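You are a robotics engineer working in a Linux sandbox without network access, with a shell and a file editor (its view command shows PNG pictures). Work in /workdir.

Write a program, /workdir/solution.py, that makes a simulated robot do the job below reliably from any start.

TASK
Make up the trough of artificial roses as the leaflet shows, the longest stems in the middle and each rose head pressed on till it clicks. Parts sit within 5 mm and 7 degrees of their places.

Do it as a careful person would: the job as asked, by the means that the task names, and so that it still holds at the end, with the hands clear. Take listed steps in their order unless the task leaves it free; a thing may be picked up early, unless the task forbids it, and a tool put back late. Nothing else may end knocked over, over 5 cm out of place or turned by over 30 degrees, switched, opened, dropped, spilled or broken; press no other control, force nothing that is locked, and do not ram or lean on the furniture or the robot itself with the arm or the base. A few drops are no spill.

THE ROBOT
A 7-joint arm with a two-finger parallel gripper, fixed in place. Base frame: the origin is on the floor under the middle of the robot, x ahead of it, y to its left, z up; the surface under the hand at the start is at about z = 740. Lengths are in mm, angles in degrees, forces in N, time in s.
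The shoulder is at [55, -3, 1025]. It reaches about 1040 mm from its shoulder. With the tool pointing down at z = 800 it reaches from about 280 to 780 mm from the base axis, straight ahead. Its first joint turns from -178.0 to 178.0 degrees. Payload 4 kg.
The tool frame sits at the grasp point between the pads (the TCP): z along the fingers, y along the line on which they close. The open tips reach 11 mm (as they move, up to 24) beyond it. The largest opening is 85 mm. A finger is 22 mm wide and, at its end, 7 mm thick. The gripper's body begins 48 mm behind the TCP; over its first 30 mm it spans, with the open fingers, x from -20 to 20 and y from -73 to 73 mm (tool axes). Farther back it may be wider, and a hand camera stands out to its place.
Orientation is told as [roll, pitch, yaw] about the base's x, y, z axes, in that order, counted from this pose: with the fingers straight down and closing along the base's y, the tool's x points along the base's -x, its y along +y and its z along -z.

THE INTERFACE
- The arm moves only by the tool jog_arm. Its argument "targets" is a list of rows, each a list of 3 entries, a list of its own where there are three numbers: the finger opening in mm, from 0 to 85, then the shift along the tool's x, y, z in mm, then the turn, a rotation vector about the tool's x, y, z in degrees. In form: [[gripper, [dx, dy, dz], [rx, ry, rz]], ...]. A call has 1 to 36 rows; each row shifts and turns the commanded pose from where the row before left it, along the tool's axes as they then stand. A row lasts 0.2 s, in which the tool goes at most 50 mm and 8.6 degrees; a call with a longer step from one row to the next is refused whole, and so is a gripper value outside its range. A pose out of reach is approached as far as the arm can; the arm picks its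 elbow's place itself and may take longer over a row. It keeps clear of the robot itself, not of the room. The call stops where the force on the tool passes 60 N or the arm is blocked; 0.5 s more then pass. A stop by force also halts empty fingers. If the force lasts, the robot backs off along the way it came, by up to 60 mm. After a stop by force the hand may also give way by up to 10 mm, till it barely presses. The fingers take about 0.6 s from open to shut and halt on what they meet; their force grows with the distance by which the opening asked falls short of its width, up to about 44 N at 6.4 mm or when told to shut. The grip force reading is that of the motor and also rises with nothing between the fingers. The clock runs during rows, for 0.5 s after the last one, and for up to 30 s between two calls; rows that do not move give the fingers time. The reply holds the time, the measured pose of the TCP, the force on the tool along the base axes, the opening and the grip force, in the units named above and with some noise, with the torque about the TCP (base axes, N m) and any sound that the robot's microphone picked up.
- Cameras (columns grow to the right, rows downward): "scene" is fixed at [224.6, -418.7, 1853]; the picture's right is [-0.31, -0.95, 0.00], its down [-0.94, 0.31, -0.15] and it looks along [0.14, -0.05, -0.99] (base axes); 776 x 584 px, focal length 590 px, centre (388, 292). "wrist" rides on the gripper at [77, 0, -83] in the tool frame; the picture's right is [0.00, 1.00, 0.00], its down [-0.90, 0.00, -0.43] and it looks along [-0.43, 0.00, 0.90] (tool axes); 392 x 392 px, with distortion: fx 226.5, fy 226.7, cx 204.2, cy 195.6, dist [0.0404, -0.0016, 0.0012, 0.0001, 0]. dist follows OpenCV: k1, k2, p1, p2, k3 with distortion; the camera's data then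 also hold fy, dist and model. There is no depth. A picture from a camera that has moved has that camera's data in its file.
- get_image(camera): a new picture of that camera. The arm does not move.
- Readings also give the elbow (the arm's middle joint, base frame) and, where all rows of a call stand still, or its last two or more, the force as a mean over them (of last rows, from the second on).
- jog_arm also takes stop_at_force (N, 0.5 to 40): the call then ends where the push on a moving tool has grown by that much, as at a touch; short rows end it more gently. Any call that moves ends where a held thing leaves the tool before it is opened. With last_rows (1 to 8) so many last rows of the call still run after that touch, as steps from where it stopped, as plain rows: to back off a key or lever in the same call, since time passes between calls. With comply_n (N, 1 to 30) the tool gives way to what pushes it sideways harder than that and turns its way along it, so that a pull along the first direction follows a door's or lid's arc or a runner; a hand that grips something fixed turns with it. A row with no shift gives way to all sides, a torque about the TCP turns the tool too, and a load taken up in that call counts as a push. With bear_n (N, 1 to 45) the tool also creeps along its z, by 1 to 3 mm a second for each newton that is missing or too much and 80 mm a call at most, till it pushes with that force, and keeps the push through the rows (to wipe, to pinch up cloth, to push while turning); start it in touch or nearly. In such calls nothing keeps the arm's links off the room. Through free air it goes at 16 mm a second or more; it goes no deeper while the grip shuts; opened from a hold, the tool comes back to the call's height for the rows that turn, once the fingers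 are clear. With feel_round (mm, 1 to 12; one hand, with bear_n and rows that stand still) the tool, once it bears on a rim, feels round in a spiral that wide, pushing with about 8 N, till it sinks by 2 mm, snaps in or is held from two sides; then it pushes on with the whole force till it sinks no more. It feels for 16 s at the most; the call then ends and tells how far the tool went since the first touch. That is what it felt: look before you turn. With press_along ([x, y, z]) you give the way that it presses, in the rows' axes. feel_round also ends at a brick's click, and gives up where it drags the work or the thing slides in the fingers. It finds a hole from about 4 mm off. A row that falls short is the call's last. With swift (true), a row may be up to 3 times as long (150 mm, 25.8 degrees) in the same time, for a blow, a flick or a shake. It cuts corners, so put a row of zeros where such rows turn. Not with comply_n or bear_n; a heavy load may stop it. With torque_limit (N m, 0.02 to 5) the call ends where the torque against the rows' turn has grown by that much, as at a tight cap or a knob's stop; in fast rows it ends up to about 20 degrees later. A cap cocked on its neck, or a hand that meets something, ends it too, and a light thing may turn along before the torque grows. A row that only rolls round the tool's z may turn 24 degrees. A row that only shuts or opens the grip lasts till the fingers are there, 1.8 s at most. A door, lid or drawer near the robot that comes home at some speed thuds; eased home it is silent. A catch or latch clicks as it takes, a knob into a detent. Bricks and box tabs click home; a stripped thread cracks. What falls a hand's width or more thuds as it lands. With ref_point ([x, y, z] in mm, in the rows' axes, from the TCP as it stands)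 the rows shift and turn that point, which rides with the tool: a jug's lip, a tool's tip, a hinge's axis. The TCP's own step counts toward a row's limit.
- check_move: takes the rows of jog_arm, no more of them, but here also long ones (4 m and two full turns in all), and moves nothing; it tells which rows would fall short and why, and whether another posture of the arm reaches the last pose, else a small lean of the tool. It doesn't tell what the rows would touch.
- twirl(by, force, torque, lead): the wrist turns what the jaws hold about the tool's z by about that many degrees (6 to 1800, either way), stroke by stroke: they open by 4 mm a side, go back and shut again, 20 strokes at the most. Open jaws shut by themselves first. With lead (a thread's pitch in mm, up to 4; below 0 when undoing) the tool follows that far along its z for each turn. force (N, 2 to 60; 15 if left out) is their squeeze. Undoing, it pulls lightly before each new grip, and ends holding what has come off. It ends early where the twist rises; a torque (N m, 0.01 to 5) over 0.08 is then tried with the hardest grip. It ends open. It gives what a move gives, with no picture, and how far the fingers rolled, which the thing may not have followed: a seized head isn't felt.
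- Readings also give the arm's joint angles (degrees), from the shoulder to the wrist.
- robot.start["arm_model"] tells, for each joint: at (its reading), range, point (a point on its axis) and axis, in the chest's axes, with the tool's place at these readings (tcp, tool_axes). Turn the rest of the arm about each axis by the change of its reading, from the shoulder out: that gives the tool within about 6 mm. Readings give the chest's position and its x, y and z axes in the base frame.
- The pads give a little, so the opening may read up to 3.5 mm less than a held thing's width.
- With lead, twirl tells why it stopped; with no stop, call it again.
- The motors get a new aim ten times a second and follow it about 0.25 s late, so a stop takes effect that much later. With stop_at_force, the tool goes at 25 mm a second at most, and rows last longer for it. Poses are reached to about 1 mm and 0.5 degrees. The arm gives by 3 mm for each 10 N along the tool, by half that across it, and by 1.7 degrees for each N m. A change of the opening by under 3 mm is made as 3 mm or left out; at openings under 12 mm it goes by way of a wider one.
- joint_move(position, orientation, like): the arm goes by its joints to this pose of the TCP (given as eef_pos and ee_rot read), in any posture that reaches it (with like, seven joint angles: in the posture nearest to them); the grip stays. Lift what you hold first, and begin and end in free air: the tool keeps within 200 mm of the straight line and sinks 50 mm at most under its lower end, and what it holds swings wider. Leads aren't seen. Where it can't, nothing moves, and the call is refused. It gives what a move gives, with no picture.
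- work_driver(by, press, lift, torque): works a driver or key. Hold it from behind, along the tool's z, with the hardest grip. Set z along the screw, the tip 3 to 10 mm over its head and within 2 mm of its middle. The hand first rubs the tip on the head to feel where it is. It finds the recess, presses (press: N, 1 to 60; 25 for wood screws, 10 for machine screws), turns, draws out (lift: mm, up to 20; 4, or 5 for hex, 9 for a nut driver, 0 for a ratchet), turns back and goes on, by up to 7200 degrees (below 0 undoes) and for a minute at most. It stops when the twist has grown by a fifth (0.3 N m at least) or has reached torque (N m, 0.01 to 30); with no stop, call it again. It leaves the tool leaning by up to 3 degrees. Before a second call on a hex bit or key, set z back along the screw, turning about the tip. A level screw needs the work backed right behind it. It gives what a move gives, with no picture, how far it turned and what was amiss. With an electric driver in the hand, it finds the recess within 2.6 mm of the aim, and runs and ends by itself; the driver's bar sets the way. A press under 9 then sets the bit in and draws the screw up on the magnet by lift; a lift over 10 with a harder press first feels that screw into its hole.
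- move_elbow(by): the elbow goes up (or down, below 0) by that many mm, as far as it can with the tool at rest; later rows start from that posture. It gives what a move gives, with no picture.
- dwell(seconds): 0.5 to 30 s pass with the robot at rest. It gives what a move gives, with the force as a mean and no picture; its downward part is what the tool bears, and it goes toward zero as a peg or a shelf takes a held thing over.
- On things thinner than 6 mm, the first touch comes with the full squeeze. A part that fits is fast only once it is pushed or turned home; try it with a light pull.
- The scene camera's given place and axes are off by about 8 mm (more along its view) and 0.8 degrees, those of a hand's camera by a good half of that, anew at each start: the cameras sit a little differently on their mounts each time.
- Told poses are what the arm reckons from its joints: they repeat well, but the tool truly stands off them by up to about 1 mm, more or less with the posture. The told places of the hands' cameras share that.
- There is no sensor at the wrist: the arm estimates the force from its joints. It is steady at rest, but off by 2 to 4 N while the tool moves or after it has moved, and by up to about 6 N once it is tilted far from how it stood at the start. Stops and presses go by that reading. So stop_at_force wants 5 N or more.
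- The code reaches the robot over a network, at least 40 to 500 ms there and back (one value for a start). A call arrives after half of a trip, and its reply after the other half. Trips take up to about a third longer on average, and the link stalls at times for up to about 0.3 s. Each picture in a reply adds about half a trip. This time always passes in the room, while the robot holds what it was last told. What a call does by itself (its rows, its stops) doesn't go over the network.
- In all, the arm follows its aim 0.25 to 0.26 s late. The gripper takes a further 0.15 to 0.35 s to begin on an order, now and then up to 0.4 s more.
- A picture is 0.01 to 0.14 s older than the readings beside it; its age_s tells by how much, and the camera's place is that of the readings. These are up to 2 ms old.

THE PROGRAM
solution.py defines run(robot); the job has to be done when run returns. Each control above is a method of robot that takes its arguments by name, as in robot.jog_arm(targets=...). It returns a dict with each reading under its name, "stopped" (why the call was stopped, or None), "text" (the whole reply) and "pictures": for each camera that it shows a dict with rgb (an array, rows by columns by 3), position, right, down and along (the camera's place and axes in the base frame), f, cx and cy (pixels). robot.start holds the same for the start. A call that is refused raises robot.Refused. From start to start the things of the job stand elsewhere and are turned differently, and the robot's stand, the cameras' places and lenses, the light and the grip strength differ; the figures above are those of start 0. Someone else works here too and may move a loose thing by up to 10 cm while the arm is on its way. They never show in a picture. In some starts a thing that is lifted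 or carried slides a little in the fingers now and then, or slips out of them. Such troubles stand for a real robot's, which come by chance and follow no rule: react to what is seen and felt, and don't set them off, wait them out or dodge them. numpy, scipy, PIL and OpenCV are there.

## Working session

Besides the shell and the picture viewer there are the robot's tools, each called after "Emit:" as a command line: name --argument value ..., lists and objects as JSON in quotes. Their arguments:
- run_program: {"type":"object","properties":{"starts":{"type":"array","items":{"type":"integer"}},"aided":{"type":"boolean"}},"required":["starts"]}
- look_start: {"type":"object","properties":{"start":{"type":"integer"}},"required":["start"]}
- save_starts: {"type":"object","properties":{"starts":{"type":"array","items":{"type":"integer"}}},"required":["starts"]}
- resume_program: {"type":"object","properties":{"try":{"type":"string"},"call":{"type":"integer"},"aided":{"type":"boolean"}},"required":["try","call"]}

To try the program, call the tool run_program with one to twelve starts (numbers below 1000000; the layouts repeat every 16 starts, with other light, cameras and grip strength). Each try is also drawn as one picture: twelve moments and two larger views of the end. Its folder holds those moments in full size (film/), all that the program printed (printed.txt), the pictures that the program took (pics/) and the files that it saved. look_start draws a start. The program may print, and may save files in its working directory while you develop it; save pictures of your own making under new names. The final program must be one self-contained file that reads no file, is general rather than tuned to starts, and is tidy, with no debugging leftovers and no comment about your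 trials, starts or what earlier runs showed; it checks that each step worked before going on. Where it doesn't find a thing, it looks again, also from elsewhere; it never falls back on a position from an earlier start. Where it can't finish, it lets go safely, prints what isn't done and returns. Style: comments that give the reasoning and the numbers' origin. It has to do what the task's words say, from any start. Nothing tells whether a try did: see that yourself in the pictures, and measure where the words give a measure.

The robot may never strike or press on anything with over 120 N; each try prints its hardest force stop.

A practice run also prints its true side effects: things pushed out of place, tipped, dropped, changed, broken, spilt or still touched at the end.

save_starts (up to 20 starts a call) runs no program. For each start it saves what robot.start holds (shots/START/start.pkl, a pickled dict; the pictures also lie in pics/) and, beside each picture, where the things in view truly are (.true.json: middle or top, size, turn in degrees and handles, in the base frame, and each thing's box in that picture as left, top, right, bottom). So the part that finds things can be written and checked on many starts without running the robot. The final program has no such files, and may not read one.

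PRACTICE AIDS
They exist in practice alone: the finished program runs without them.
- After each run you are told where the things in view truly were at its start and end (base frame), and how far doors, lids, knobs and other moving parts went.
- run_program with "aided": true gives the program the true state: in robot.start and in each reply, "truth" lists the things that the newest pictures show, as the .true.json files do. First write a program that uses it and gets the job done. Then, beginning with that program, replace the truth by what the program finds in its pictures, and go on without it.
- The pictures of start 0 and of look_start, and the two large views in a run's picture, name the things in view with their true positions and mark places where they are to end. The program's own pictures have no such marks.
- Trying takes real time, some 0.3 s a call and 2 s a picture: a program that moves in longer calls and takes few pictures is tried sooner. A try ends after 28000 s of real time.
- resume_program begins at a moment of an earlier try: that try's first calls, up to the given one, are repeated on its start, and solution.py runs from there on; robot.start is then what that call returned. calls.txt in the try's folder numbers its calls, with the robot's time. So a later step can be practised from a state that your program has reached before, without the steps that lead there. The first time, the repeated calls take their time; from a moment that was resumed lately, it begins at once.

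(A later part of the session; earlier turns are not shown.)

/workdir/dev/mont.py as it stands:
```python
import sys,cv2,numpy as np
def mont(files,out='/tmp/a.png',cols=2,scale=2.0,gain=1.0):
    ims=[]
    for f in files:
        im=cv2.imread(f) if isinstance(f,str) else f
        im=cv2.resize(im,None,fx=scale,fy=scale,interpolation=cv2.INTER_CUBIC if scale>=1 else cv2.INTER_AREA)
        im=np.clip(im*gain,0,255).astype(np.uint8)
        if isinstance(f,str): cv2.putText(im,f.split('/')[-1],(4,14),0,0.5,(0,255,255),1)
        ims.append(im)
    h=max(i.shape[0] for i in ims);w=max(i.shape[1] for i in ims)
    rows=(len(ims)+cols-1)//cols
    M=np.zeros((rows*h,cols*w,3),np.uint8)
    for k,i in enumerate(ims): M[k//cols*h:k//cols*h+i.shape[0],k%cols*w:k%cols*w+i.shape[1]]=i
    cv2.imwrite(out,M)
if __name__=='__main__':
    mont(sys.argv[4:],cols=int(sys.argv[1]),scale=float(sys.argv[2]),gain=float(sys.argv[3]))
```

View /tmp/a.png

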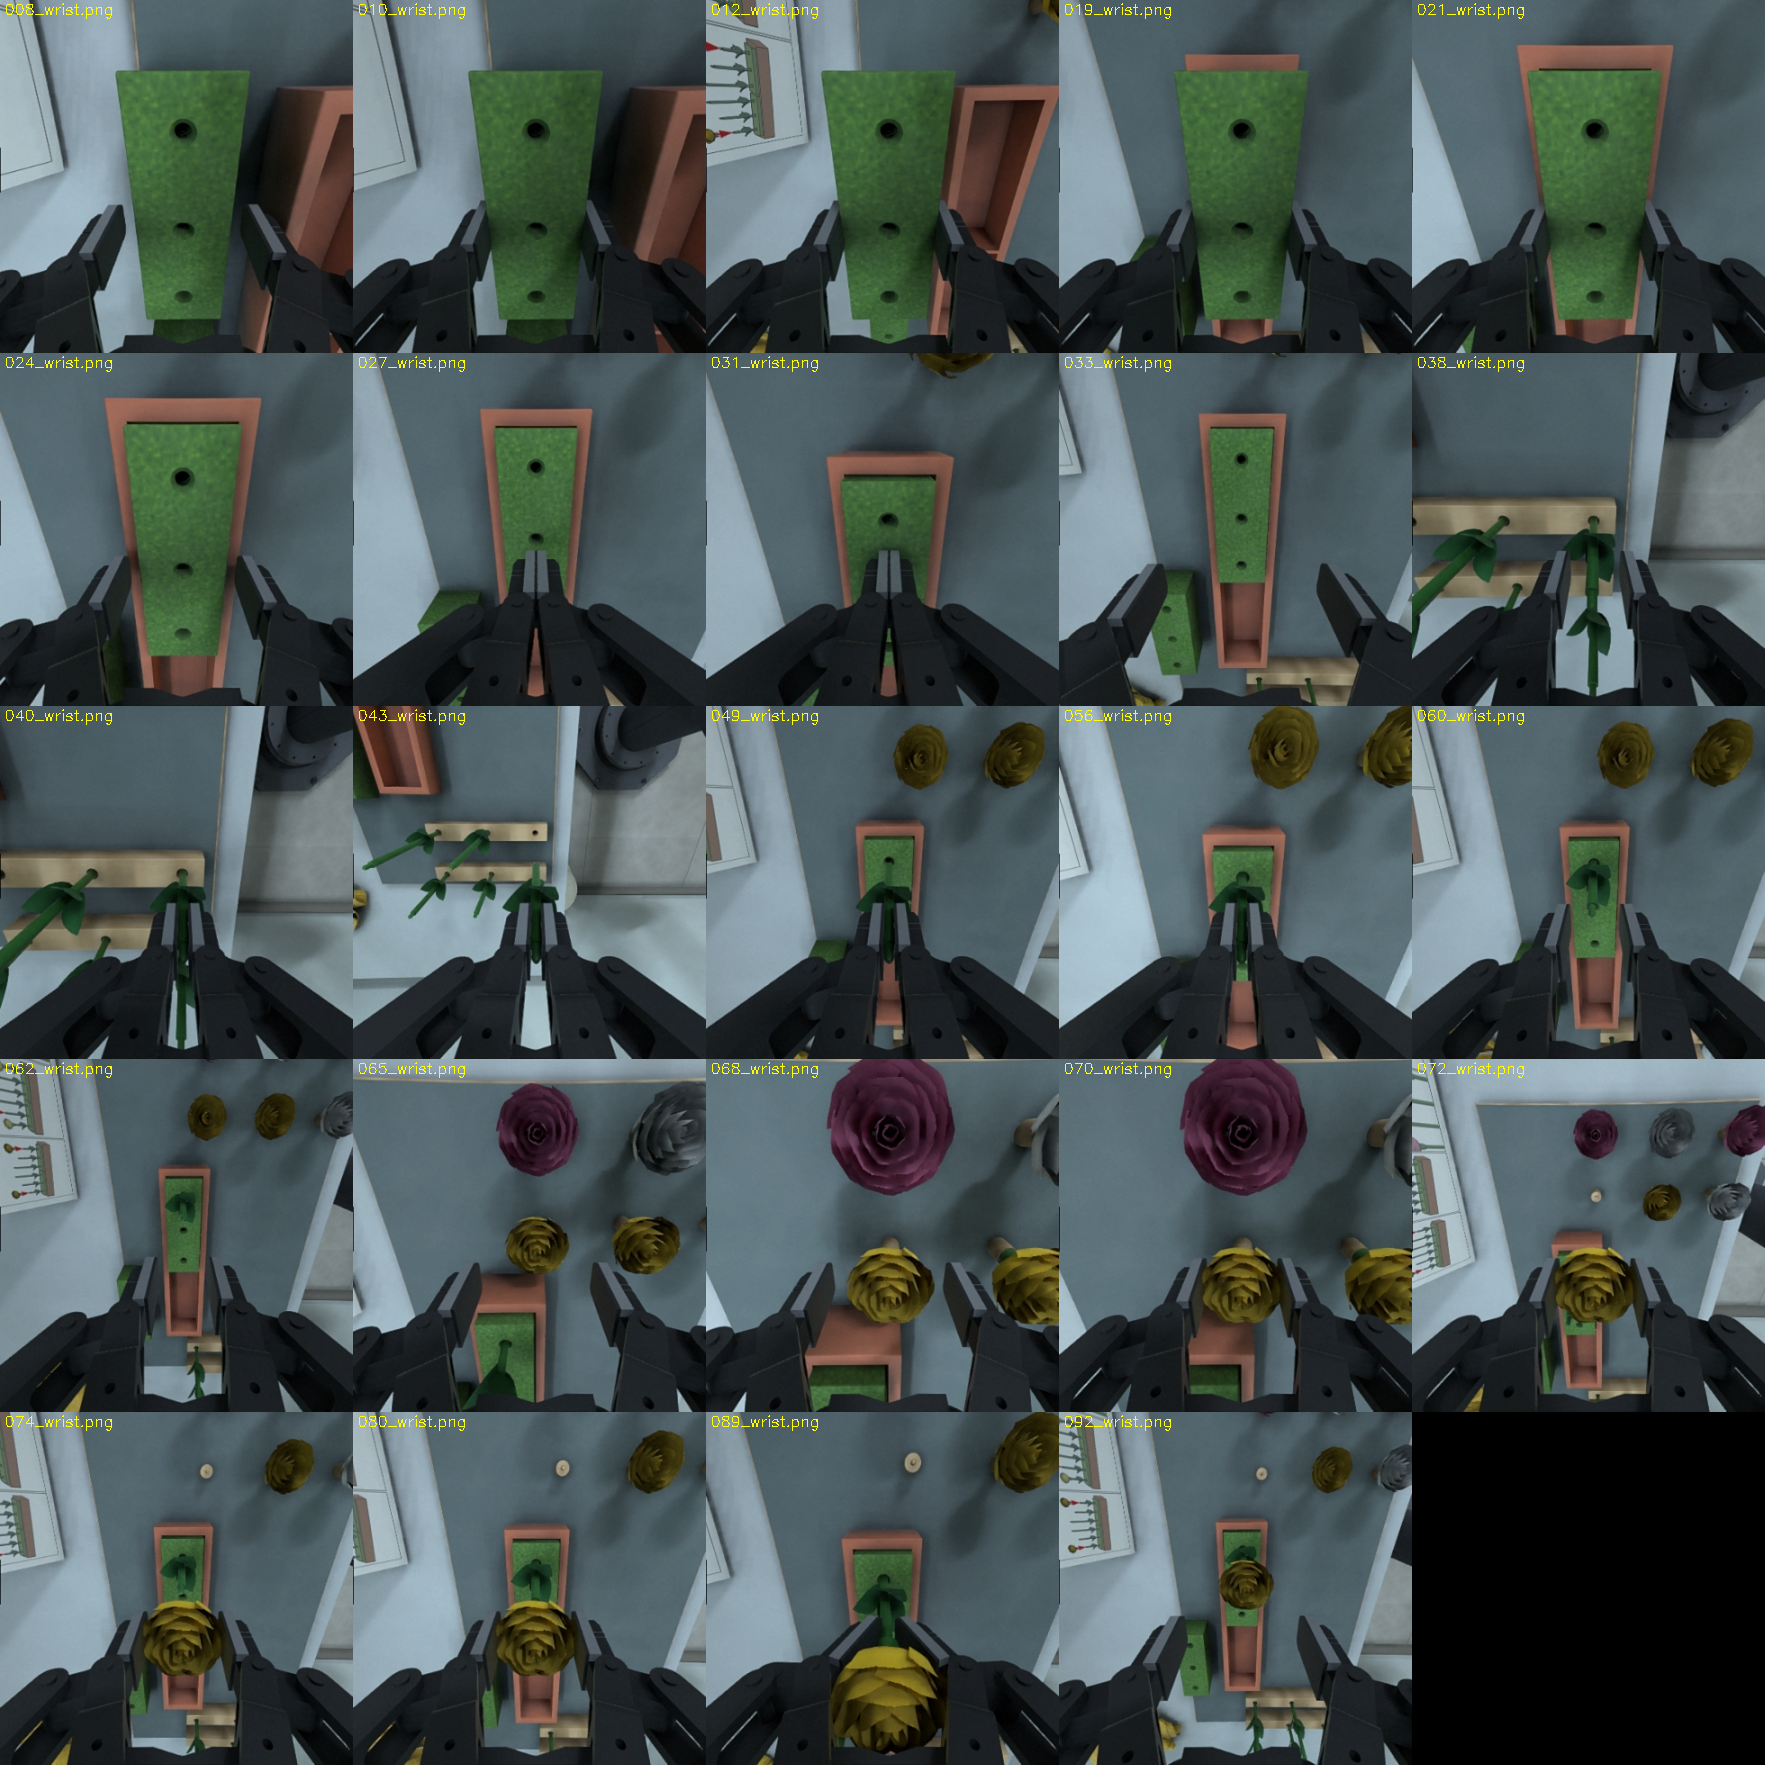

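View /workdir/runs/006_start1/film.png

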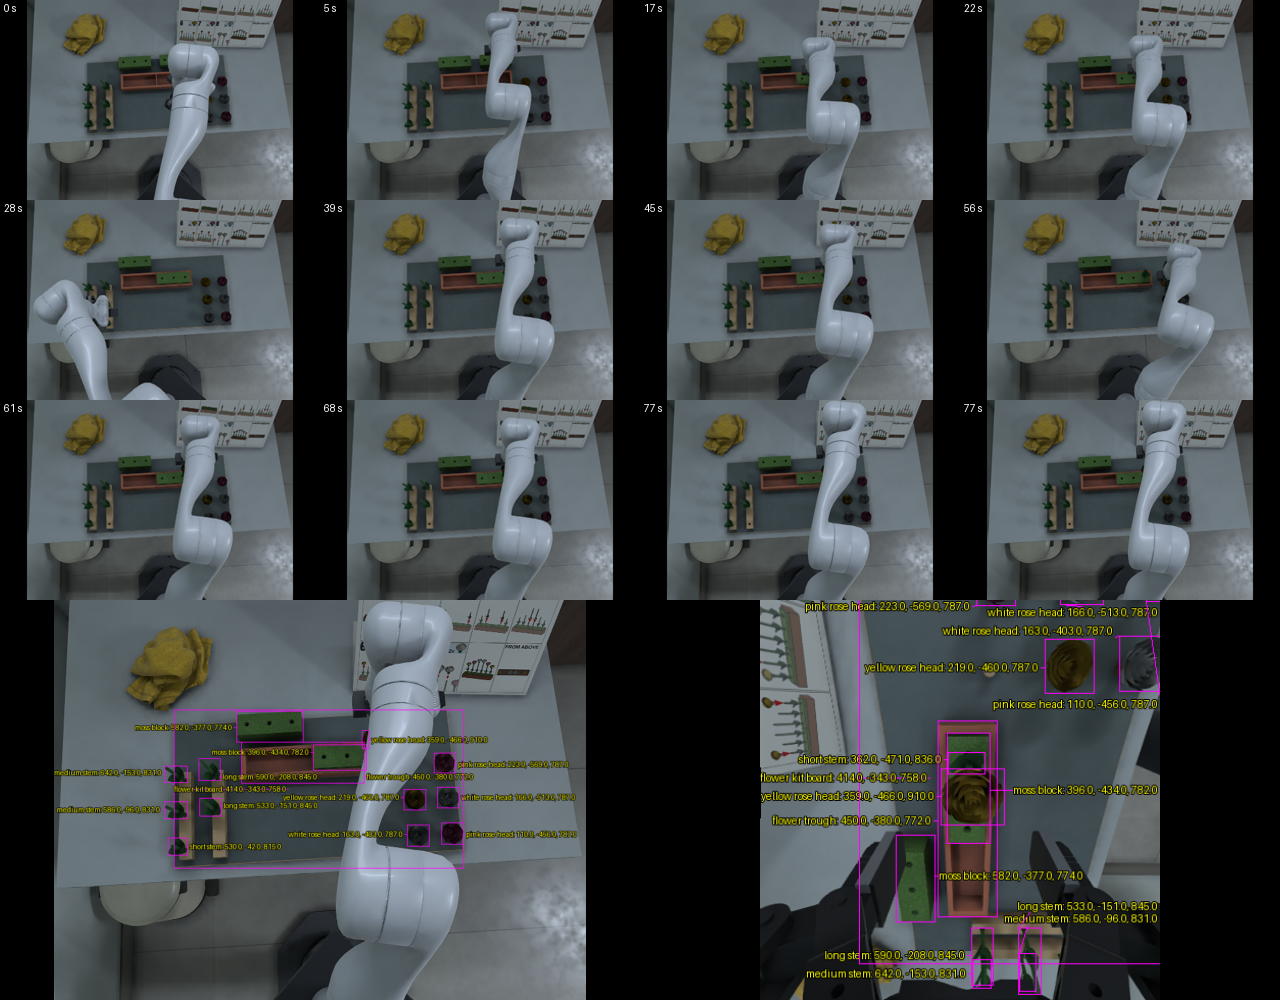

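```bash
cd /workdir; ls runs/006_start1/film; python3 - <<'E'
import pickle,numpy as np
for i in range(32):
    d=pickle.load(open(f'shots/{i}/start.pkl','rb'))
    w=d['pictures']['wrist']; m=d['arm_model']
    if i%3==0: print(i,w['f'],w['fy'],w['cx'],w['cy'],w['dist'],w['rgb'].shape,(w['position']-d['eef_pos']).round(1),w['along'],d['pictures']['scene'].get('dist'), w['rgb'].mean((0,1)).round())
print(m)
E
```

```text
00_0s.png
01_5s.png
02_17s.png
03_22s.png
04_28s.png
05_39s.png
06_45s.png
07_56s.png
08_61s.png
09_68s.png
10_77s.png
11_77s.png
0 226.5 226.7 204.2 195.6 [ 0.0404 -0.0016  0.0012  0.0001  0.    ] (392, 392, 3) [-77.6  -0.3  83.3] [ 4.304e-01 -1.000e-04 -9.027e-01] None [72. 77. 77.]
3 226.5 226.7 204.2 195.6 [ 0.0404 -0.0016  0.0012  0.0001  0.    ] (392, 392, 3) [-77.1  -0.8  83.3] [ 0.4303 -0.001  -0.9027] None [90. 92. 88.]
6 226.5 226.7 204.2 195.6 [ 0.0404 -0.0016  0.0012  0.0001  0.    ] (392, 392, 3) [-77.2  -0.6  83.8] [ 4.299e-01  7.000e-04 -9.029e-01] None [70. 71. 67.]
9 226.5 226.7 204.2 195.6 [ 0.0404 -0.0016  0.0012  0.0001  0.    ] (392, 392, 3) [-77.1  -0.4  83.4] [ 0.432  -0.0018 -0.9019] None [77. 82. 83.]
12 226.5 226.7 204.2 195.6 [ 0.0404 -0.0016  0.0012  0.0001  0.    ] (392, 392, 3) [-76.7  -0.5  83.4] [ 4.312e-01  1.000e-04 -9.023e-01] None [60. 63. 61.]
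15 226.5 226.7 204.2 195.6 [ 0.0404 -0.0016  0.0012  0.0001  0.    ] (392, 392, 3) [-77.2  -0.1  83.3] [ 4.295e-01  4.000e-04 -9.031e-01] None [81. 85. 85.]
18 226.5 226.7 204.2 195.6 [ 0.0404 -0.0016  0.0012  0.0001  0.    ] (392, 392, 3) [-76.3  -0.1  83.3] [ 4.310e-01 -8.000e-04 -9.023e-01] None [65. 76. 82.]
21 226.5 226.7 204.2 195.6 [ 0.0404 -0.0016  0.0012  0.0001  0.    ] (392, 392, 3) [-77.4   0.   83.5] [ 0.4316 -0.0024 -0.902 ] None [71. 78. 80.]
24 226.5 226.7 204.2 195.6 [ 0.0404 -0.0016  0.0012  0.0001  0.    ] (392, 392, 3) [-77.3  -0.4  83.5] [ 0.4306 -0.0022 -0.9026] None [67. 72. 76.]
27 226.5 226.7 204.2 195.6 [ 0.0404 -0.0016  0.0012  0.0001  0.    ] (392, 392, 3) [-77.5  -0.4  83.2] [ 4.325e-01 -8.000e-04 -9.017e-01] None [65. 73. 79.]
30 226.5 226.7 204.2 195.6 [ 0.0404 -0.0016  0.0012  0.0001  0.    ] (392, 392, 3) [-76.8   0.6  83.6] [ 4.319e-01 -4.000e-04 -9.020e-01] None [83. 89. 83.]
{'at': [1.26, 15.5, 29.88, 81.38, -7.64, 85.33, -151.67], 'range': [[-175.0, 175.0], [-126.0, 126.0], [-175.0, 175.0], [2.0, 145.0], [-175.0, 175.0], [-117.0, 117.0], [-175.0, 175.0]], 'point': [[60.0, 0.0, -128.4], [60.1, -5.4, 0.0], [116.5, -10.5, 202.7], [175.6, -3.7, 404.6], [361.3, -96.8, 386.1], [454.3, -146.8, 377.2], [453.8, -146.5, 209.7]], 'axis': [[0.0, 0.0, 1.0], [-0.0219, 0.9998, 0.0], [-0.2672, -0.0059, -0.9636], [0.4609, 0.8774, -0.1332], [-0.8767, 0.4735, 0.0846], [0.4751, 0.8799, -0.0008], [0.0032, -0.0008, 1.0]], 'slides': [False, False, False, False, False, False, False], 'tcp': [453.4, -146.4, 67.7], 'tool_axes': [[-1.0, 0.0007, 0.0032], [0.0007, 1.0, 0.0008], [-0.0032, 0.0008, -1.0]]}
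```

```bash
cd /workdir; python3 - <<'E'
import pickle,numpy as np,cv2,sys
sys.path.insert(0,'dev')
from mont import mont
from scipy.spatial.transform import Rotation as Rot
R0=np.diag([-1.,1,-1])
ims=[]
for i in range(32):
    d=pickle.load(open(f'shots/{i}/start.pkl','rb'))
    w=d['pictures']['wrist']
    R=Rot.from_euler('xyz',d['ee_rot'],degrees=True).as_matrix()@R0
    if i<8: print((R.T@(w['position']-d['eef_pos'])).round(2),(R.T@w['along']).round(4),(R.T@w['right']).round(4),d['opening'])
    if i<12:
        im=w['rgb'][200:,:,::-1].copy(); 
        for x in (120,204,288): im[:,x]=(0,255,255)
        im[35]=(0,255,255)
        ims.append(im)
mont(ims,cols=3,scale=1.4,gain=1.5)
L=pickle.load(open('runs/006_start1/log.pkl','rb'))
print(L[0].keys(),L[0]['pictures']['wrist'].keys(), L[0]['text'])
E
```

```text
[ 77.6  -0.3 -83.3] [-4.304e-01 -1.000e-04  9.027e-01] [-7.e-04  1.e+00 -3.e-04] 85.2
[ 77.6   -0.34 -83.5 ] [-0.4312  0.0014  0.9022] [ 1.8e-03  1.0e+00 -6.0e-04] 85.1
[ 79.9   0.3 -81.8] [-0.43   -0.002   0.9028] [-9.0e-04  1.0e+00  1.7e-03] 85.1
[ 77.1  -0.8 -83.3] [-0.4303 -0.001   0.9027] [-3.e-04  1.e+00  9.e-04] 85.2
[ 77.5  -0.1 -83.6] [-0.4298  0.      0.9029] [4.e-04 1.e+00 2.e-04] 85.1
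[ 76.8   0.6 -83.3] [-4.305e-01  2.000e-04  9.026e-01] [-3.e-04  1.e+00 -5.e-04] 85.0
[ 77.2  -0.6 -83.8] [-4.299e-01  7.000e-04  9.029e-01] [ 0.e+00  1.e+00 -8.e-04] 85.3
[ 77.2    0.35 -83.3 ] [-4.307e-01 -1.000e-04  9.025e-01] [-1.8e-03  1.0e+00 -6.0e-04] 85.2
dict_keys(['stopped', 'text', 'taken', 'truth', 'pictures']) dict_keys(['position', 'right', 'down', 'along', 'f', 'cx', 'cy', 'fy', 'dist', 'model', 'age_s', 'rgb']) taken
```

View /tmp/a.png

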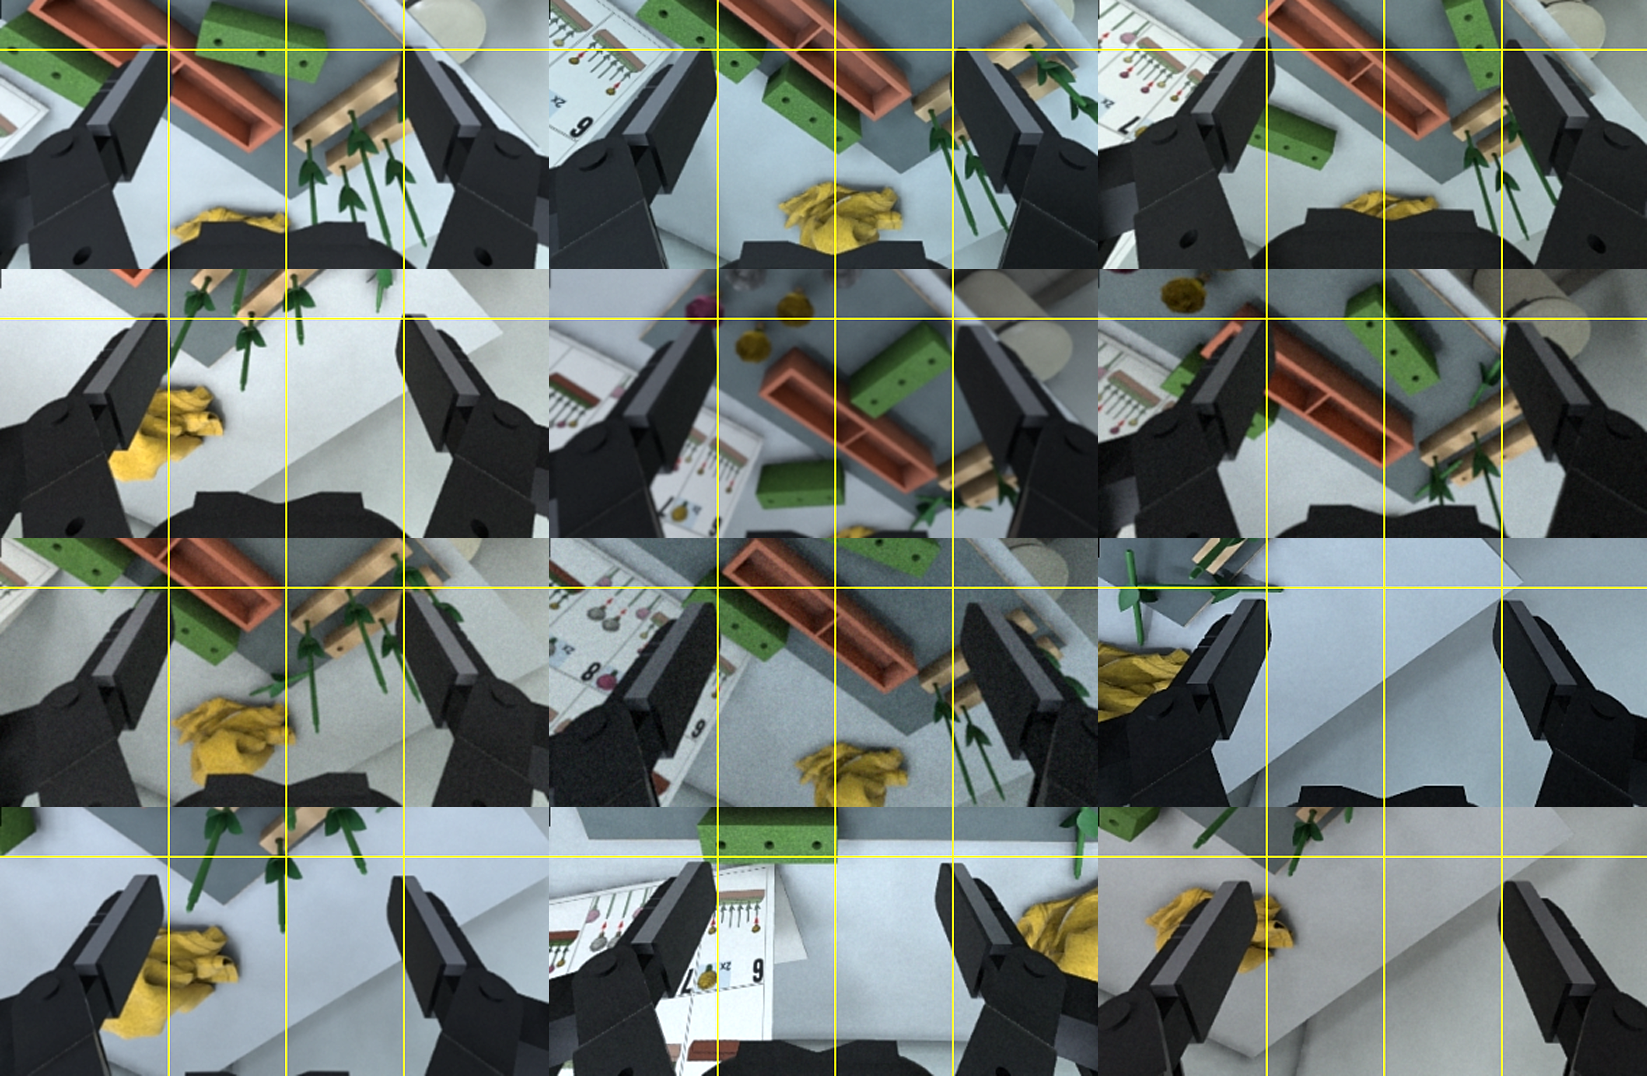

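```bash
mkdir -p /workdir/dev/parts; cd /workdir/dev; cat > parts/00_head.py <<'E'
"""Makes up the rose trough in the leaflet's order.

Moss blocks go into the two bays, stems into the moss from the outside in (short, medium, long),
and the heads onto them (yellow, pink, white). Everything is measured with the hand camera, whose
mount is calibrated first. Every move is planned against a model of what the pictures showed.
Lengths are in mm, angles in degrees, forces in N; places are in the base frame unless stated.
"""
import itertools

import cv2
import numpy as np
from scipy import ndimage
from scipy.optimize import least_squares
from scipy.spatial import cKDTree
from scipy.spatial.transform import Rotation

E
cat > parts/10_geom.py <<'E'

# ---------------------------------------------------------------------------------------------
# Geometry
# ---------------------------------------------------------------------------------------------
EX, EY, UP = np.eye(3)
TOOL_AT_ZERO = np.diag([-1.0, 1.0, -1.0])       # the tool's axes where ee_rot reads 0, 0, 0


def norm(v):
    return np.linalg.norm(v, axis=-1)


def unit(v):
    v = np.asarray(v, float)
    return v / np.maximum(norm(v), 1e-9)[..., None]


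def level(v):
    """The horizontal part of a vector."""
    return np.asarray(v, float) * [1, 1, 0]


def heading(degrees):
    return np.array([np.cos(np.radians(degrees)), np.sin(np.radians(degrees)), 0.0])


def angle(a, b):
    return np.degrees(np.arccos(np.clip(np.sum(unit(a) * unit(b), axis=-1), -1, 1)))


def turn(axis, degrees):
    return Rotation.from_rotvec(unit(axis) * degrees, degrees=True).as_matrix()


def axes(z, x_hint):
    """A rotation with the given z whose x lies as near to x_hint as it can."""
    z = unit(z)
    if norm(np.cross(z, unit(x_hint))) < 1e-4:
        x_hint = EX if abs(z[0]) < 0.9 else EY
    y = unit(np.cross(z, x_hint))
    return np.column_stack([np.cross(y, z), y, z])


class Pose:
    """A rigid placement: origin p, and axes as the columns of R."""

    def __init__(self, p=(0, 0, 0), R=None):
        self.p = np.array(p, float)
        self.R = np.eye(3) if R is None else np.array(R, float)

    x = property(lambda self: self.R[:, 0])
    y = property(lambda self: self.R[:, 1])
    z = property(lambda self: self.R[:, 2])

    def __matmul__(self, other):
        return Pose(self.p + self.R @ other.p, self.R @ other.R)

    def __call__(self, points):
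        return np.asarray(points, float) @ self.R.T + self.p

    def local(self, points):
        return (np.asarray(points, float) - self.p) @ self.R

    def inverse(self):
        return Pose(-self.R.T @ self.p, self.R.T)

    def shifted(self, by):
        return Pose(self.p + by, self.R)

    def nudged(self, step):
        """Moved by step[:3] (mm) and turned by step[3:] (degrees) along its own axes."""
        return self @ Pose(step[:3], Rotation.from_rotvec(step[3:6], degrees=True).as_matrix())

    def turn_to(self, other):
        return Rotation.from_matrix(self.R.T @ other.R).as_rotvec(degrees=True)


class Box:
    def __init__(self, pose, size):
        self.pose, self.half = pose, np.array(size, float) / 2

    def distance(self, points):
        out = np.abs(self.pose.local(points)) - self.half
        return norm(np.maximum(out, 0)) + np.minimum(out.max(axis=-1), 0)


class Rod:
    """All that lies within radius of the segment from a to b."""

    def __init__(self, a, b, radius):
        self.a, self.span, self.radius = np.array(a, float), np.subtract(b, a), radius

    def distance(self, points):
        rel = points - self.a
        t = np.clip(rel @ self.span / max(self.span @ self.span, 1e-9), 0, 1)
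        return norm(rel - t[..., None] * self.span) - self.radius


class Cloud:
    """All that lies within radius of any of the points."""

    def __init__(self, points, radius):
        self.points, self.tree, self.radius = points, cKDTree(points), radius

    def distance(self, points):
        return np.minimum(self.tree.query(points, distance_upper_bound=110)[0], 110) - self.radius


class Slab:
    """All that lies under the height z."""

    def __init__(self, z):
        self.z = z

    def distance(self, points):
        return points[..., 2] - self.z

E
cat > parts/20_arm.py <<'E'

# ---------------------------------------------------------------------------------------------
# The arm: reach, clearance, paths
# ---------------------------------------------------------------------------------------------
OPEN = 85.0


class Setback(Exception):
    """A step did not go as planned; the caller looks again and tries anew."""


def finger_tip(opening):
    """How far the tips reach beyond the TCP: they swing on 57.5 mm links, from 11 to 24 mm."""
    return np.sqrt(57.5 ** 2 - (37 - (OPEN - opening) / 2) ** 2) - 33


def hand_balls(opening, mount):
    """Balls (x, y, z, radius in the tool frame) that cover fingers, gripper, camera and wrist."""
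    half, tip = opening / 2, finger_tip(opening)
    side = [(x, half + 3.7, tip - back, 3.7) for x in (-7.3, 0, 7.3) for back in (3.7, 11, 18, 26, 34)]
    side += [(x, half + y, tip, 0) for x in (-11, 11) for y in (0, 7)]
    side += [(x, half + y, tip - back, r) for x in (-5, 5) for y, back, r in ((8, 20, 6), (11, 33, 8))]
    inner, outer = np.array([half + 8, tip - 44.5]), np.array([half + 25.5, tip - 51])
    knuckle = np.array([55 + 7 * opening / OPEN, -63 - 24 * opening / OPEN])
    for t in (0, 0.33, 0.66, 1):
        side += [(x, *(inner + t * ([13, -77] - inner)), 7.5) for x in (-12, 0, 12)]
        side.append((0, *(outer + t * (knuckle - outer)), 11))
    side += [(0, 20, -68, 21), (0, 40, -80, 16), (62, 24, -160, 26)]
    middle = [(0, 0, -68, 21), (0, 0, -100, 41), (0, 0, -128, 42), (0, 0, -165, 49), (0, 0, -205, 49),
              (0, 0, -255, 52), (0, 0, -310, 58), (62, 0, -160, 26), (55, 0, -120, 18),
              (*mount((0, 0, -10)), 23)]
    side = np.array(side, float)
    return np.vstack([side, side * [1, -1, 1, 1], middle])


class Arm:
    """Moves the tool along checked paths, with the elbow up and the wrist bent one way."""

    def __init__(self, robot):
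        self.robot = robot
        self.reply = robot.start
        self.aim = self.pose                    # the commanded pose, from which rows count
        self.opening = OPEN                     # the commanded opening
        self.load = None                        # balls of the held thing, in the tool frame
        self.sounds = ""
        self.rng = np.random.default_rng(0)
        model, picture = robot.start["arm_model"], robot.start["pictures"]["wrist"]
        joints = np.array(model["point"]) + robot.start["chest position"]
        self.shoulder = np.array([*joints[0, :2], joints[1, 2]])
        self.upper, self.fore = norm(joints[3] - joints[1]), norm(joints[5] - joints[3])
        self.hand = norm(np.array(model["tcp"]) - model["point"][5])
        self.told_mount = self.pose.inverse() @ camera_pose(picture)
        self.mount = self.told_mount            # the hand camera in the tool frame

    # ---- readings
    @property
    def pose(self):
        rotation = Rotation.from_euler("xyz", self.reply["ee_rot"], degrees=True).as_matrix()
        return Pose(self.reply["eef_pos"], rotation @ TOOL_AT_ZERO)

    @property
    def force(self):
        return np.array(self.reply["force"], float)

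    @property
    def gap(self):
        return self.reply["opening"]

    # ---- kinematics, for arrays of places p and tool directions z
    def _links(self, p, z):
        """Elbow, wrist, the shoulder's distance to it, and the axes of the elbow and wrist joints."""
        wrist = p - self.hand * z
        reach = norm(wrist - self.shoulder)
        out = unit(wrist - self.shoulder)
        hinge = unit(np.cross(UP, out))
        along = np.clip((reach ** 2 + self.upper ** 2 - self.fore ** 2) / (2 * reach), 0, self.upper)
        elbow = (self.shoulder + along[..., None] * out
                 + np.sqrt(self.upper ** 2 - along ** 2)[..., None] * np.cross(out, hinge))
        return elbow, wrist, reach, hinge, unit(np.cross(wrist - elbow, z))

    def roll(self, p, R):
        """The last joint's angle."""
        pitch = self._links(p, R[..., 2])[4]
        return np.degrees(np.arctan2(np.sum(pitch * R[..., 0], -1), -np.sum(pitch * R[..., 1], -1)))

    def with_roll(self, p, z, roll):
        """The tool's axes for a direction and an angle of the last joint."""
        pitch = self._links(p, z)[4]
        across, roll = np.cross(z, pitch), np.radians(roll)[..., None]
        x = np.sin(roll) * pitch + np.cos(roll) * across
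        return np.stack([x, np.cross(z, x), z], axis=-1)

    def ease(self, p, R):
        """How far poses keep from the joints' limits and from a straight elbow or wrist.

        Below 0 is ruled out. The unit is about a degree; 2 mm of reach count as one.
        """
        z = R[..., 2]
        elbow, wrist, reach, hinge, pitch = self._links(p, z)
        bend = angle(wrist - elbow, z)
        return np.min([(self.upper + self.fore - 9 - reach) / 2, (reach - 290) / 2,
                       (norm(level(wrist - self.shoulder)) - 220) / 2, bend - 20, 113 - bend,
                       125 - angle(hinge, pitch), 160 - np.abs(self.roll(p, R))], axis=0)

    def clearance(self, p, R, shapes, opening=None, load=None):
        """For each pose, the least distance from hand, forearm and load to the shapes."""
        balls = hand_balls(self.opening if opening is None else opening, self.mount)
        if load is not None:
            balls = np.vstack([balls, load])
        elbow, wrist = self._links(p, R[..., 2])[:2]
        forearm = wrist[:, None] + np.array([0.2, 0.4, 0.7])[:, None] * (elbow - wrist)[:, None]
        centres = np.concatenate([p[:, None] + balls[:, :3] @ R.transpose(0, 2, 1), forearm], axis=1)
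        radii = np.r_[balls[:, 3], 55, 55, 55]
        return np.min([(shape.distance(centres) - radii).min(axis=1) for shape in shapes], axis=0)

    # ---- paths
    def _node(self, pose):
        return np.r_[pose.p, pose.z, self.roll(pose.p, pose.R)]

    @staticmethod
    def _length(a, b):
        """The length of a leg; a degree counts as the 3 mm that it moves the hand's far parts."""
        return norm(a[..., :3] - b[..., :3]) + 3 * angle(a[..., 3:6], b[..., 3:6]) + 1.5 * np.abs(a[..., 6] - b[..., 6])

    def effort(self, pose):
        return self._length(self._node(self.aim), self._node(pose))

    def _leg(self, a, b, spacing):
        """Poses from node a to node b. The last joint turns evenly, so it never meets its stop."""
        t = np.linspace(0, 1, 2 + int(self._length(a, b) / spacing))[:, None]
        nodes = a + t * (b - a)
        p, z = nodes[:, :3], unit(nodes[:, 3:6])
        return p, self.with_roll(p, z, nodes[:, 6])

    def plan(self, goal, shapes, margin, detour):
        """Nodes of a short free path to goal, or None; detour(points) is a cost for bad places."""
        first, last = self._node(self.aim), self._node(goal)
        ends_p, ends_R = np.array([self.aim.p, goal.p]), np.array([self.aim.R, goal.R])
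        tight = self.clearance(ends_p, ends_R, shapes, load=self.load)
        stiff = min(self.ease(ends_p, ends_R).min() - 1, 0)

        def free(a, b):
            p, R = self._leg(a, b, 14)
            if self.ease(p, R).min() < stiff:
                return False
            # Near an end that is itself tight, the margin may grow gradually from what it has.
            need = np.minimum(margin, (tight - 1 + 0.12 * norm(p[:, None] - ends_p)).min(axis=1))
            return all(np.all(self.clearance(p[k::4], R[k::4], shapes, load=self.load) >= need[k::4])
                       for k in (2, 0, 1, 3) if len(p) > k)

        def cost(route):
            return sum(self._length(a, b) + 40 + detour(np.linspace(a[:3], b[:3], 12)) * norm(b[:3] - a[:3])
                       for a, b in zip(route, route[1:]))

        def stray(node, spread):
            shift = np.r_[self.rng.normal(0, spread, 2), abs(self.rng.normal(0, spread))]
            lean = node[3:6] + self.rng.normal(0, spread / 500, 3) - self.rng.uniform(0, spread / 100) * UP
            return np.r_[node[:3] + shift, unit(lean), np.clip(node[6] + self.rng.normal(0, spread / 4), -150, 150)]

        def moved(node, by):
            return np.r_[node[:3] + by, node[3:]]

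        if cost([first, last]) <= self._length(first, last) + 41 and free(first, last):
            return [first, last]
        routes = [[first, last]]
        for rise in (25, 60, 110, 170):
            top = max(first[2], last[2]) + rise
            routes += [[first, moved(first, (top - first[2]) * UP), moved(last, (top - last[2]) * UP), last],
                       [first, moved(first, -rise * first[3:6]), moved(last, -rise * last[3:6]), last]]
        routes += [[first, stray(first + self.rng.uniform() * (last - first), 90), last] for _ in range(60)]
        for route in sorted(routes, key=cost):
            if all(free(a, b) for a, b in zip(route, route[1:])):
                return route
        # No simple route: grow a tree of free legs from either end until they can be joined.
        trees = [[[first]], [[last]]]
        for k in range(700):
            mine, other = trees[k % 2], trees[1 - k % 2]
            branch = mine[self.rng.integers(len(mine))]
            node = stray(branch[-1], self.rng.choice([30, 60, 120]))
            if not free(branch[-1], node):
                continue
            mine.append(branch + [node])
            for twig in sorted(other, key=lambda b: self._length(b[-1], node))[:2]:
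                if free(node, twig[-1]):
                    route = (mine[-1] + twig[::-1])[::-1 if k % 2 else 1]
                    short = [0]
                    while short[-1] < len(route) - 1:
                        short.append(next(j for j in range(len(route) - 1, short[-1], -1)
                                          if j == short[-1] + 1 or free(route[short[-1]], route[j])))
                    return [route[j] for j in short]
        return None

    # ---- moves
    def _take(self, reply):
        self.reply = reply
        self.sounds += "".join(line for line in reply["text"].splitlines() if line.startswith("heard"))

    def follow(self, poses, **options):
        """Runs one row for each pose; gives the reason if the call was stopped."""
        for at in range(0, len(poses), 36):
            rows, last = [], self.aim
            for pose in poses[at:at + 36]:
                rows.append([self.opening, last.local(pose.p).tolist(), last.turn_to(pose).tolist()])
                last = pose
            self._take(self.robot.jog_arm(targets=rows, **options))
            self.aim = last
            if self.reply["stopped"] or "commanded pose" in self.reply["text"]:
                self.aim = self.pose
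                return self.reply["stopped"] or "fell short"
        return None

    def line(self, goal, step=25.0, **options):
        """Moves straight to goal by rows of at most step mm."""
        start, spin = self.aim, self.aim.turn_to(goal)
        count = max(1, int(np.ceil(max(norm(goal.p - start.p) / step, norm(spin) / 6))))
        return self.follow([Pose(start.p + t * (goal.p - start.p), start.nudged(np.r_[0, 0, 0, t * spin]).R)
                            for t in np.arange(1, count + 1) / count], **options)

    def travel(self, goal, shapes, margin=18, detour=lambda points: 0):
        """Goes to goal round the shapes."""
        route = self.plan(goal, shapes, margin, detour) or self.plan(goal, shapes, margin / 2, detour)
        if route is None:
            raise Setback("there is no free way")
        poses = []
        for a, b in zip(route, route[1:]):
            leg = [Pose(*pose) for pose in zip(*self._leg(a, b, 5))]
            kept = [leg[0]]
            for pose, after in zip(leg[1:], leg[2:]):
                if norm(after.p - kept[-1].p) > 42 or norm(kept[-1].turn_to(after)) > 8:
                    kept.append(pose)
            # The arm follows 0.25 s late; a row at rest keeps it from cutting the corner.
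            poses += kept[1:] + [leg[-1], leg[-1]]
        stopped = self.follow(poses[:-1])
        if stopped or norm(self.pose.p - goal.p) > 6:
            raise Setback(f"a move ended early: {stopped}")
        if abs(self.reply["joint angles"][2]) > 25:
            self.raise_elbow()

    def raise_elbow(self):
        """Brings the elbow back over the arm's plane, where the reach model has it."""
        rise = self._links(self.aim.p, self.aim.z)[0][2] - self.reply["elbow"][2]
        if rise > 8:
            try:
                self._take(self.robot.move_elbow(by=float(rise)))
            except self.robot.Refused:
                pass

    def grip(self, opening):
        self.opening = float(opening)
        return self.follow([self.aim])

    def snap(self):
        return View(self.robot.get_image(camera="wrist")["pictures"]["wrist"], self)

E
cat > /tmp/view0.py <<'E'

def camera_pose(picture):
    R = np.column_stack([picture["right"], picture["down"], picture["along"]])
    return Pose(picture["position"], Rotation.from_matrix(R).as_matrix())
import pickle
LOG=[]
def View(pic,arm):
    LOG.append(dict(pic=pic,reply={k:v for k,v in arm.reply.items() if k!='pictures'},opening=arm.opening))
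    m=arm.pose.inverse()@camera_pose(pic)
    print('   mount',m.p.round(2),arm.told_mount.turn_to(m).round(2),'track',(arm.pose.p-arm.aim.p).round(1),'j',arm.reply['joint angles'],'roll',arm.roll(arm.aim.p,arm.aim.R).round(),'t',arm.reply['clock'])
def look(arm,shapes,target,back,dist,roll=None):
    cands=[]
    for row in (-22,-14,-6):
        ray=arm.mount.R@np.array([0,np.sin(np.radians(row)),np.cos(np.radians(row))])
        for az in range(0,360,15):
            R=axes(-back,heading(az))@axes(ray,EX).T
            P=Pose(target+dist*unit(back)-R@arm.mount.p,R)
            cands.append(P)
    p=np.array([c.p for c in cands]);R=np.array([c.R for c in cands])
    ok=(arm.ease(p,R)>3)&(arm.clearance(p,R,shapes)>20)
    if not ok.any(): print('no view',target,back); return
    c=min([c for c,o in zip(cands,ok) if o],key=lambda c:arm.effort(c)+(0 if roll is None else 10*abs(arm.roll(c.p,c.R)-roll)))
    arm.travel(c,shapes); arm.snap()
def run(robot):
    arm=Arm(robot)
    hs=[t for t in robot.start['truth'] if 'head' in t['name']]
    K=Pose(R=turn(UP,hs[0]['yaw'])); K.p=np.mean([t['centre'] for t in hs],0)-K.R@[257.5,-106.5,47]
    shapes=[Slab(830),Box(K@Pose((-260,-100,100)),(130,220,200)),Box(K@Pose((280,330,130)),(480,250,280))]
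    arm.line(arm.aim.shifted(unit(level(arm.shoulder-arm.aim.p))*30+UP*(1100-arm.aim.p[2])))
    j7=arm.reply['joint angles'][6]
    arm.line(Pose(arm.aim.p,turn(UP,-j7*0.5)@arm.aim.R)); arm.snap()
    def d(az,tilt): return K.R@(np.sin(np.radians(tilt))*heading(az)+np.cos(np.radians(tilt))*UP)
    look(arm,shapes,K((0,-30,0)),d(-90,12),520,-90)
    look(arm,shapes,K((0,0,55)),d(-90,15),300,-90)
    look(arm,shapes,K((0,0,55)),d(-90,10),300,0)
    look(arm,shapes,K((0,0,55)),d(-60,25),300,90)
    look(arm,shapes,K((0,120,55)),d(-90,30),380)
    look(arm,shapes,K((0,120,55)),d(-130,35),380)
    for az,t in ((-90,8),(-20,35),(-90,35),(-160,35),(120,15)):
        look(arm,shapes,K((-280,-70,40)),d(az,t),400)
    for az,t in ((-90,5),(180,40),(-90,40),(-30,35)):
        look(arm,shapes,K((258,-106,50)),d(az,t),260)
    for w in (50,8):
        arm.grip(w); arm.snap()
    sc=robot.get_image(camera='scene')
    pickle.dump(dict(log=LOG,K=(K.p,K.R),start=robot.start,scene=sc),open('log.pkl','wb'))
E
cat parts/00_head.py parts/10_geom.py parts/20_arm.py /tmp/view0.py > ../solution.py
```

```text
(no output)
```

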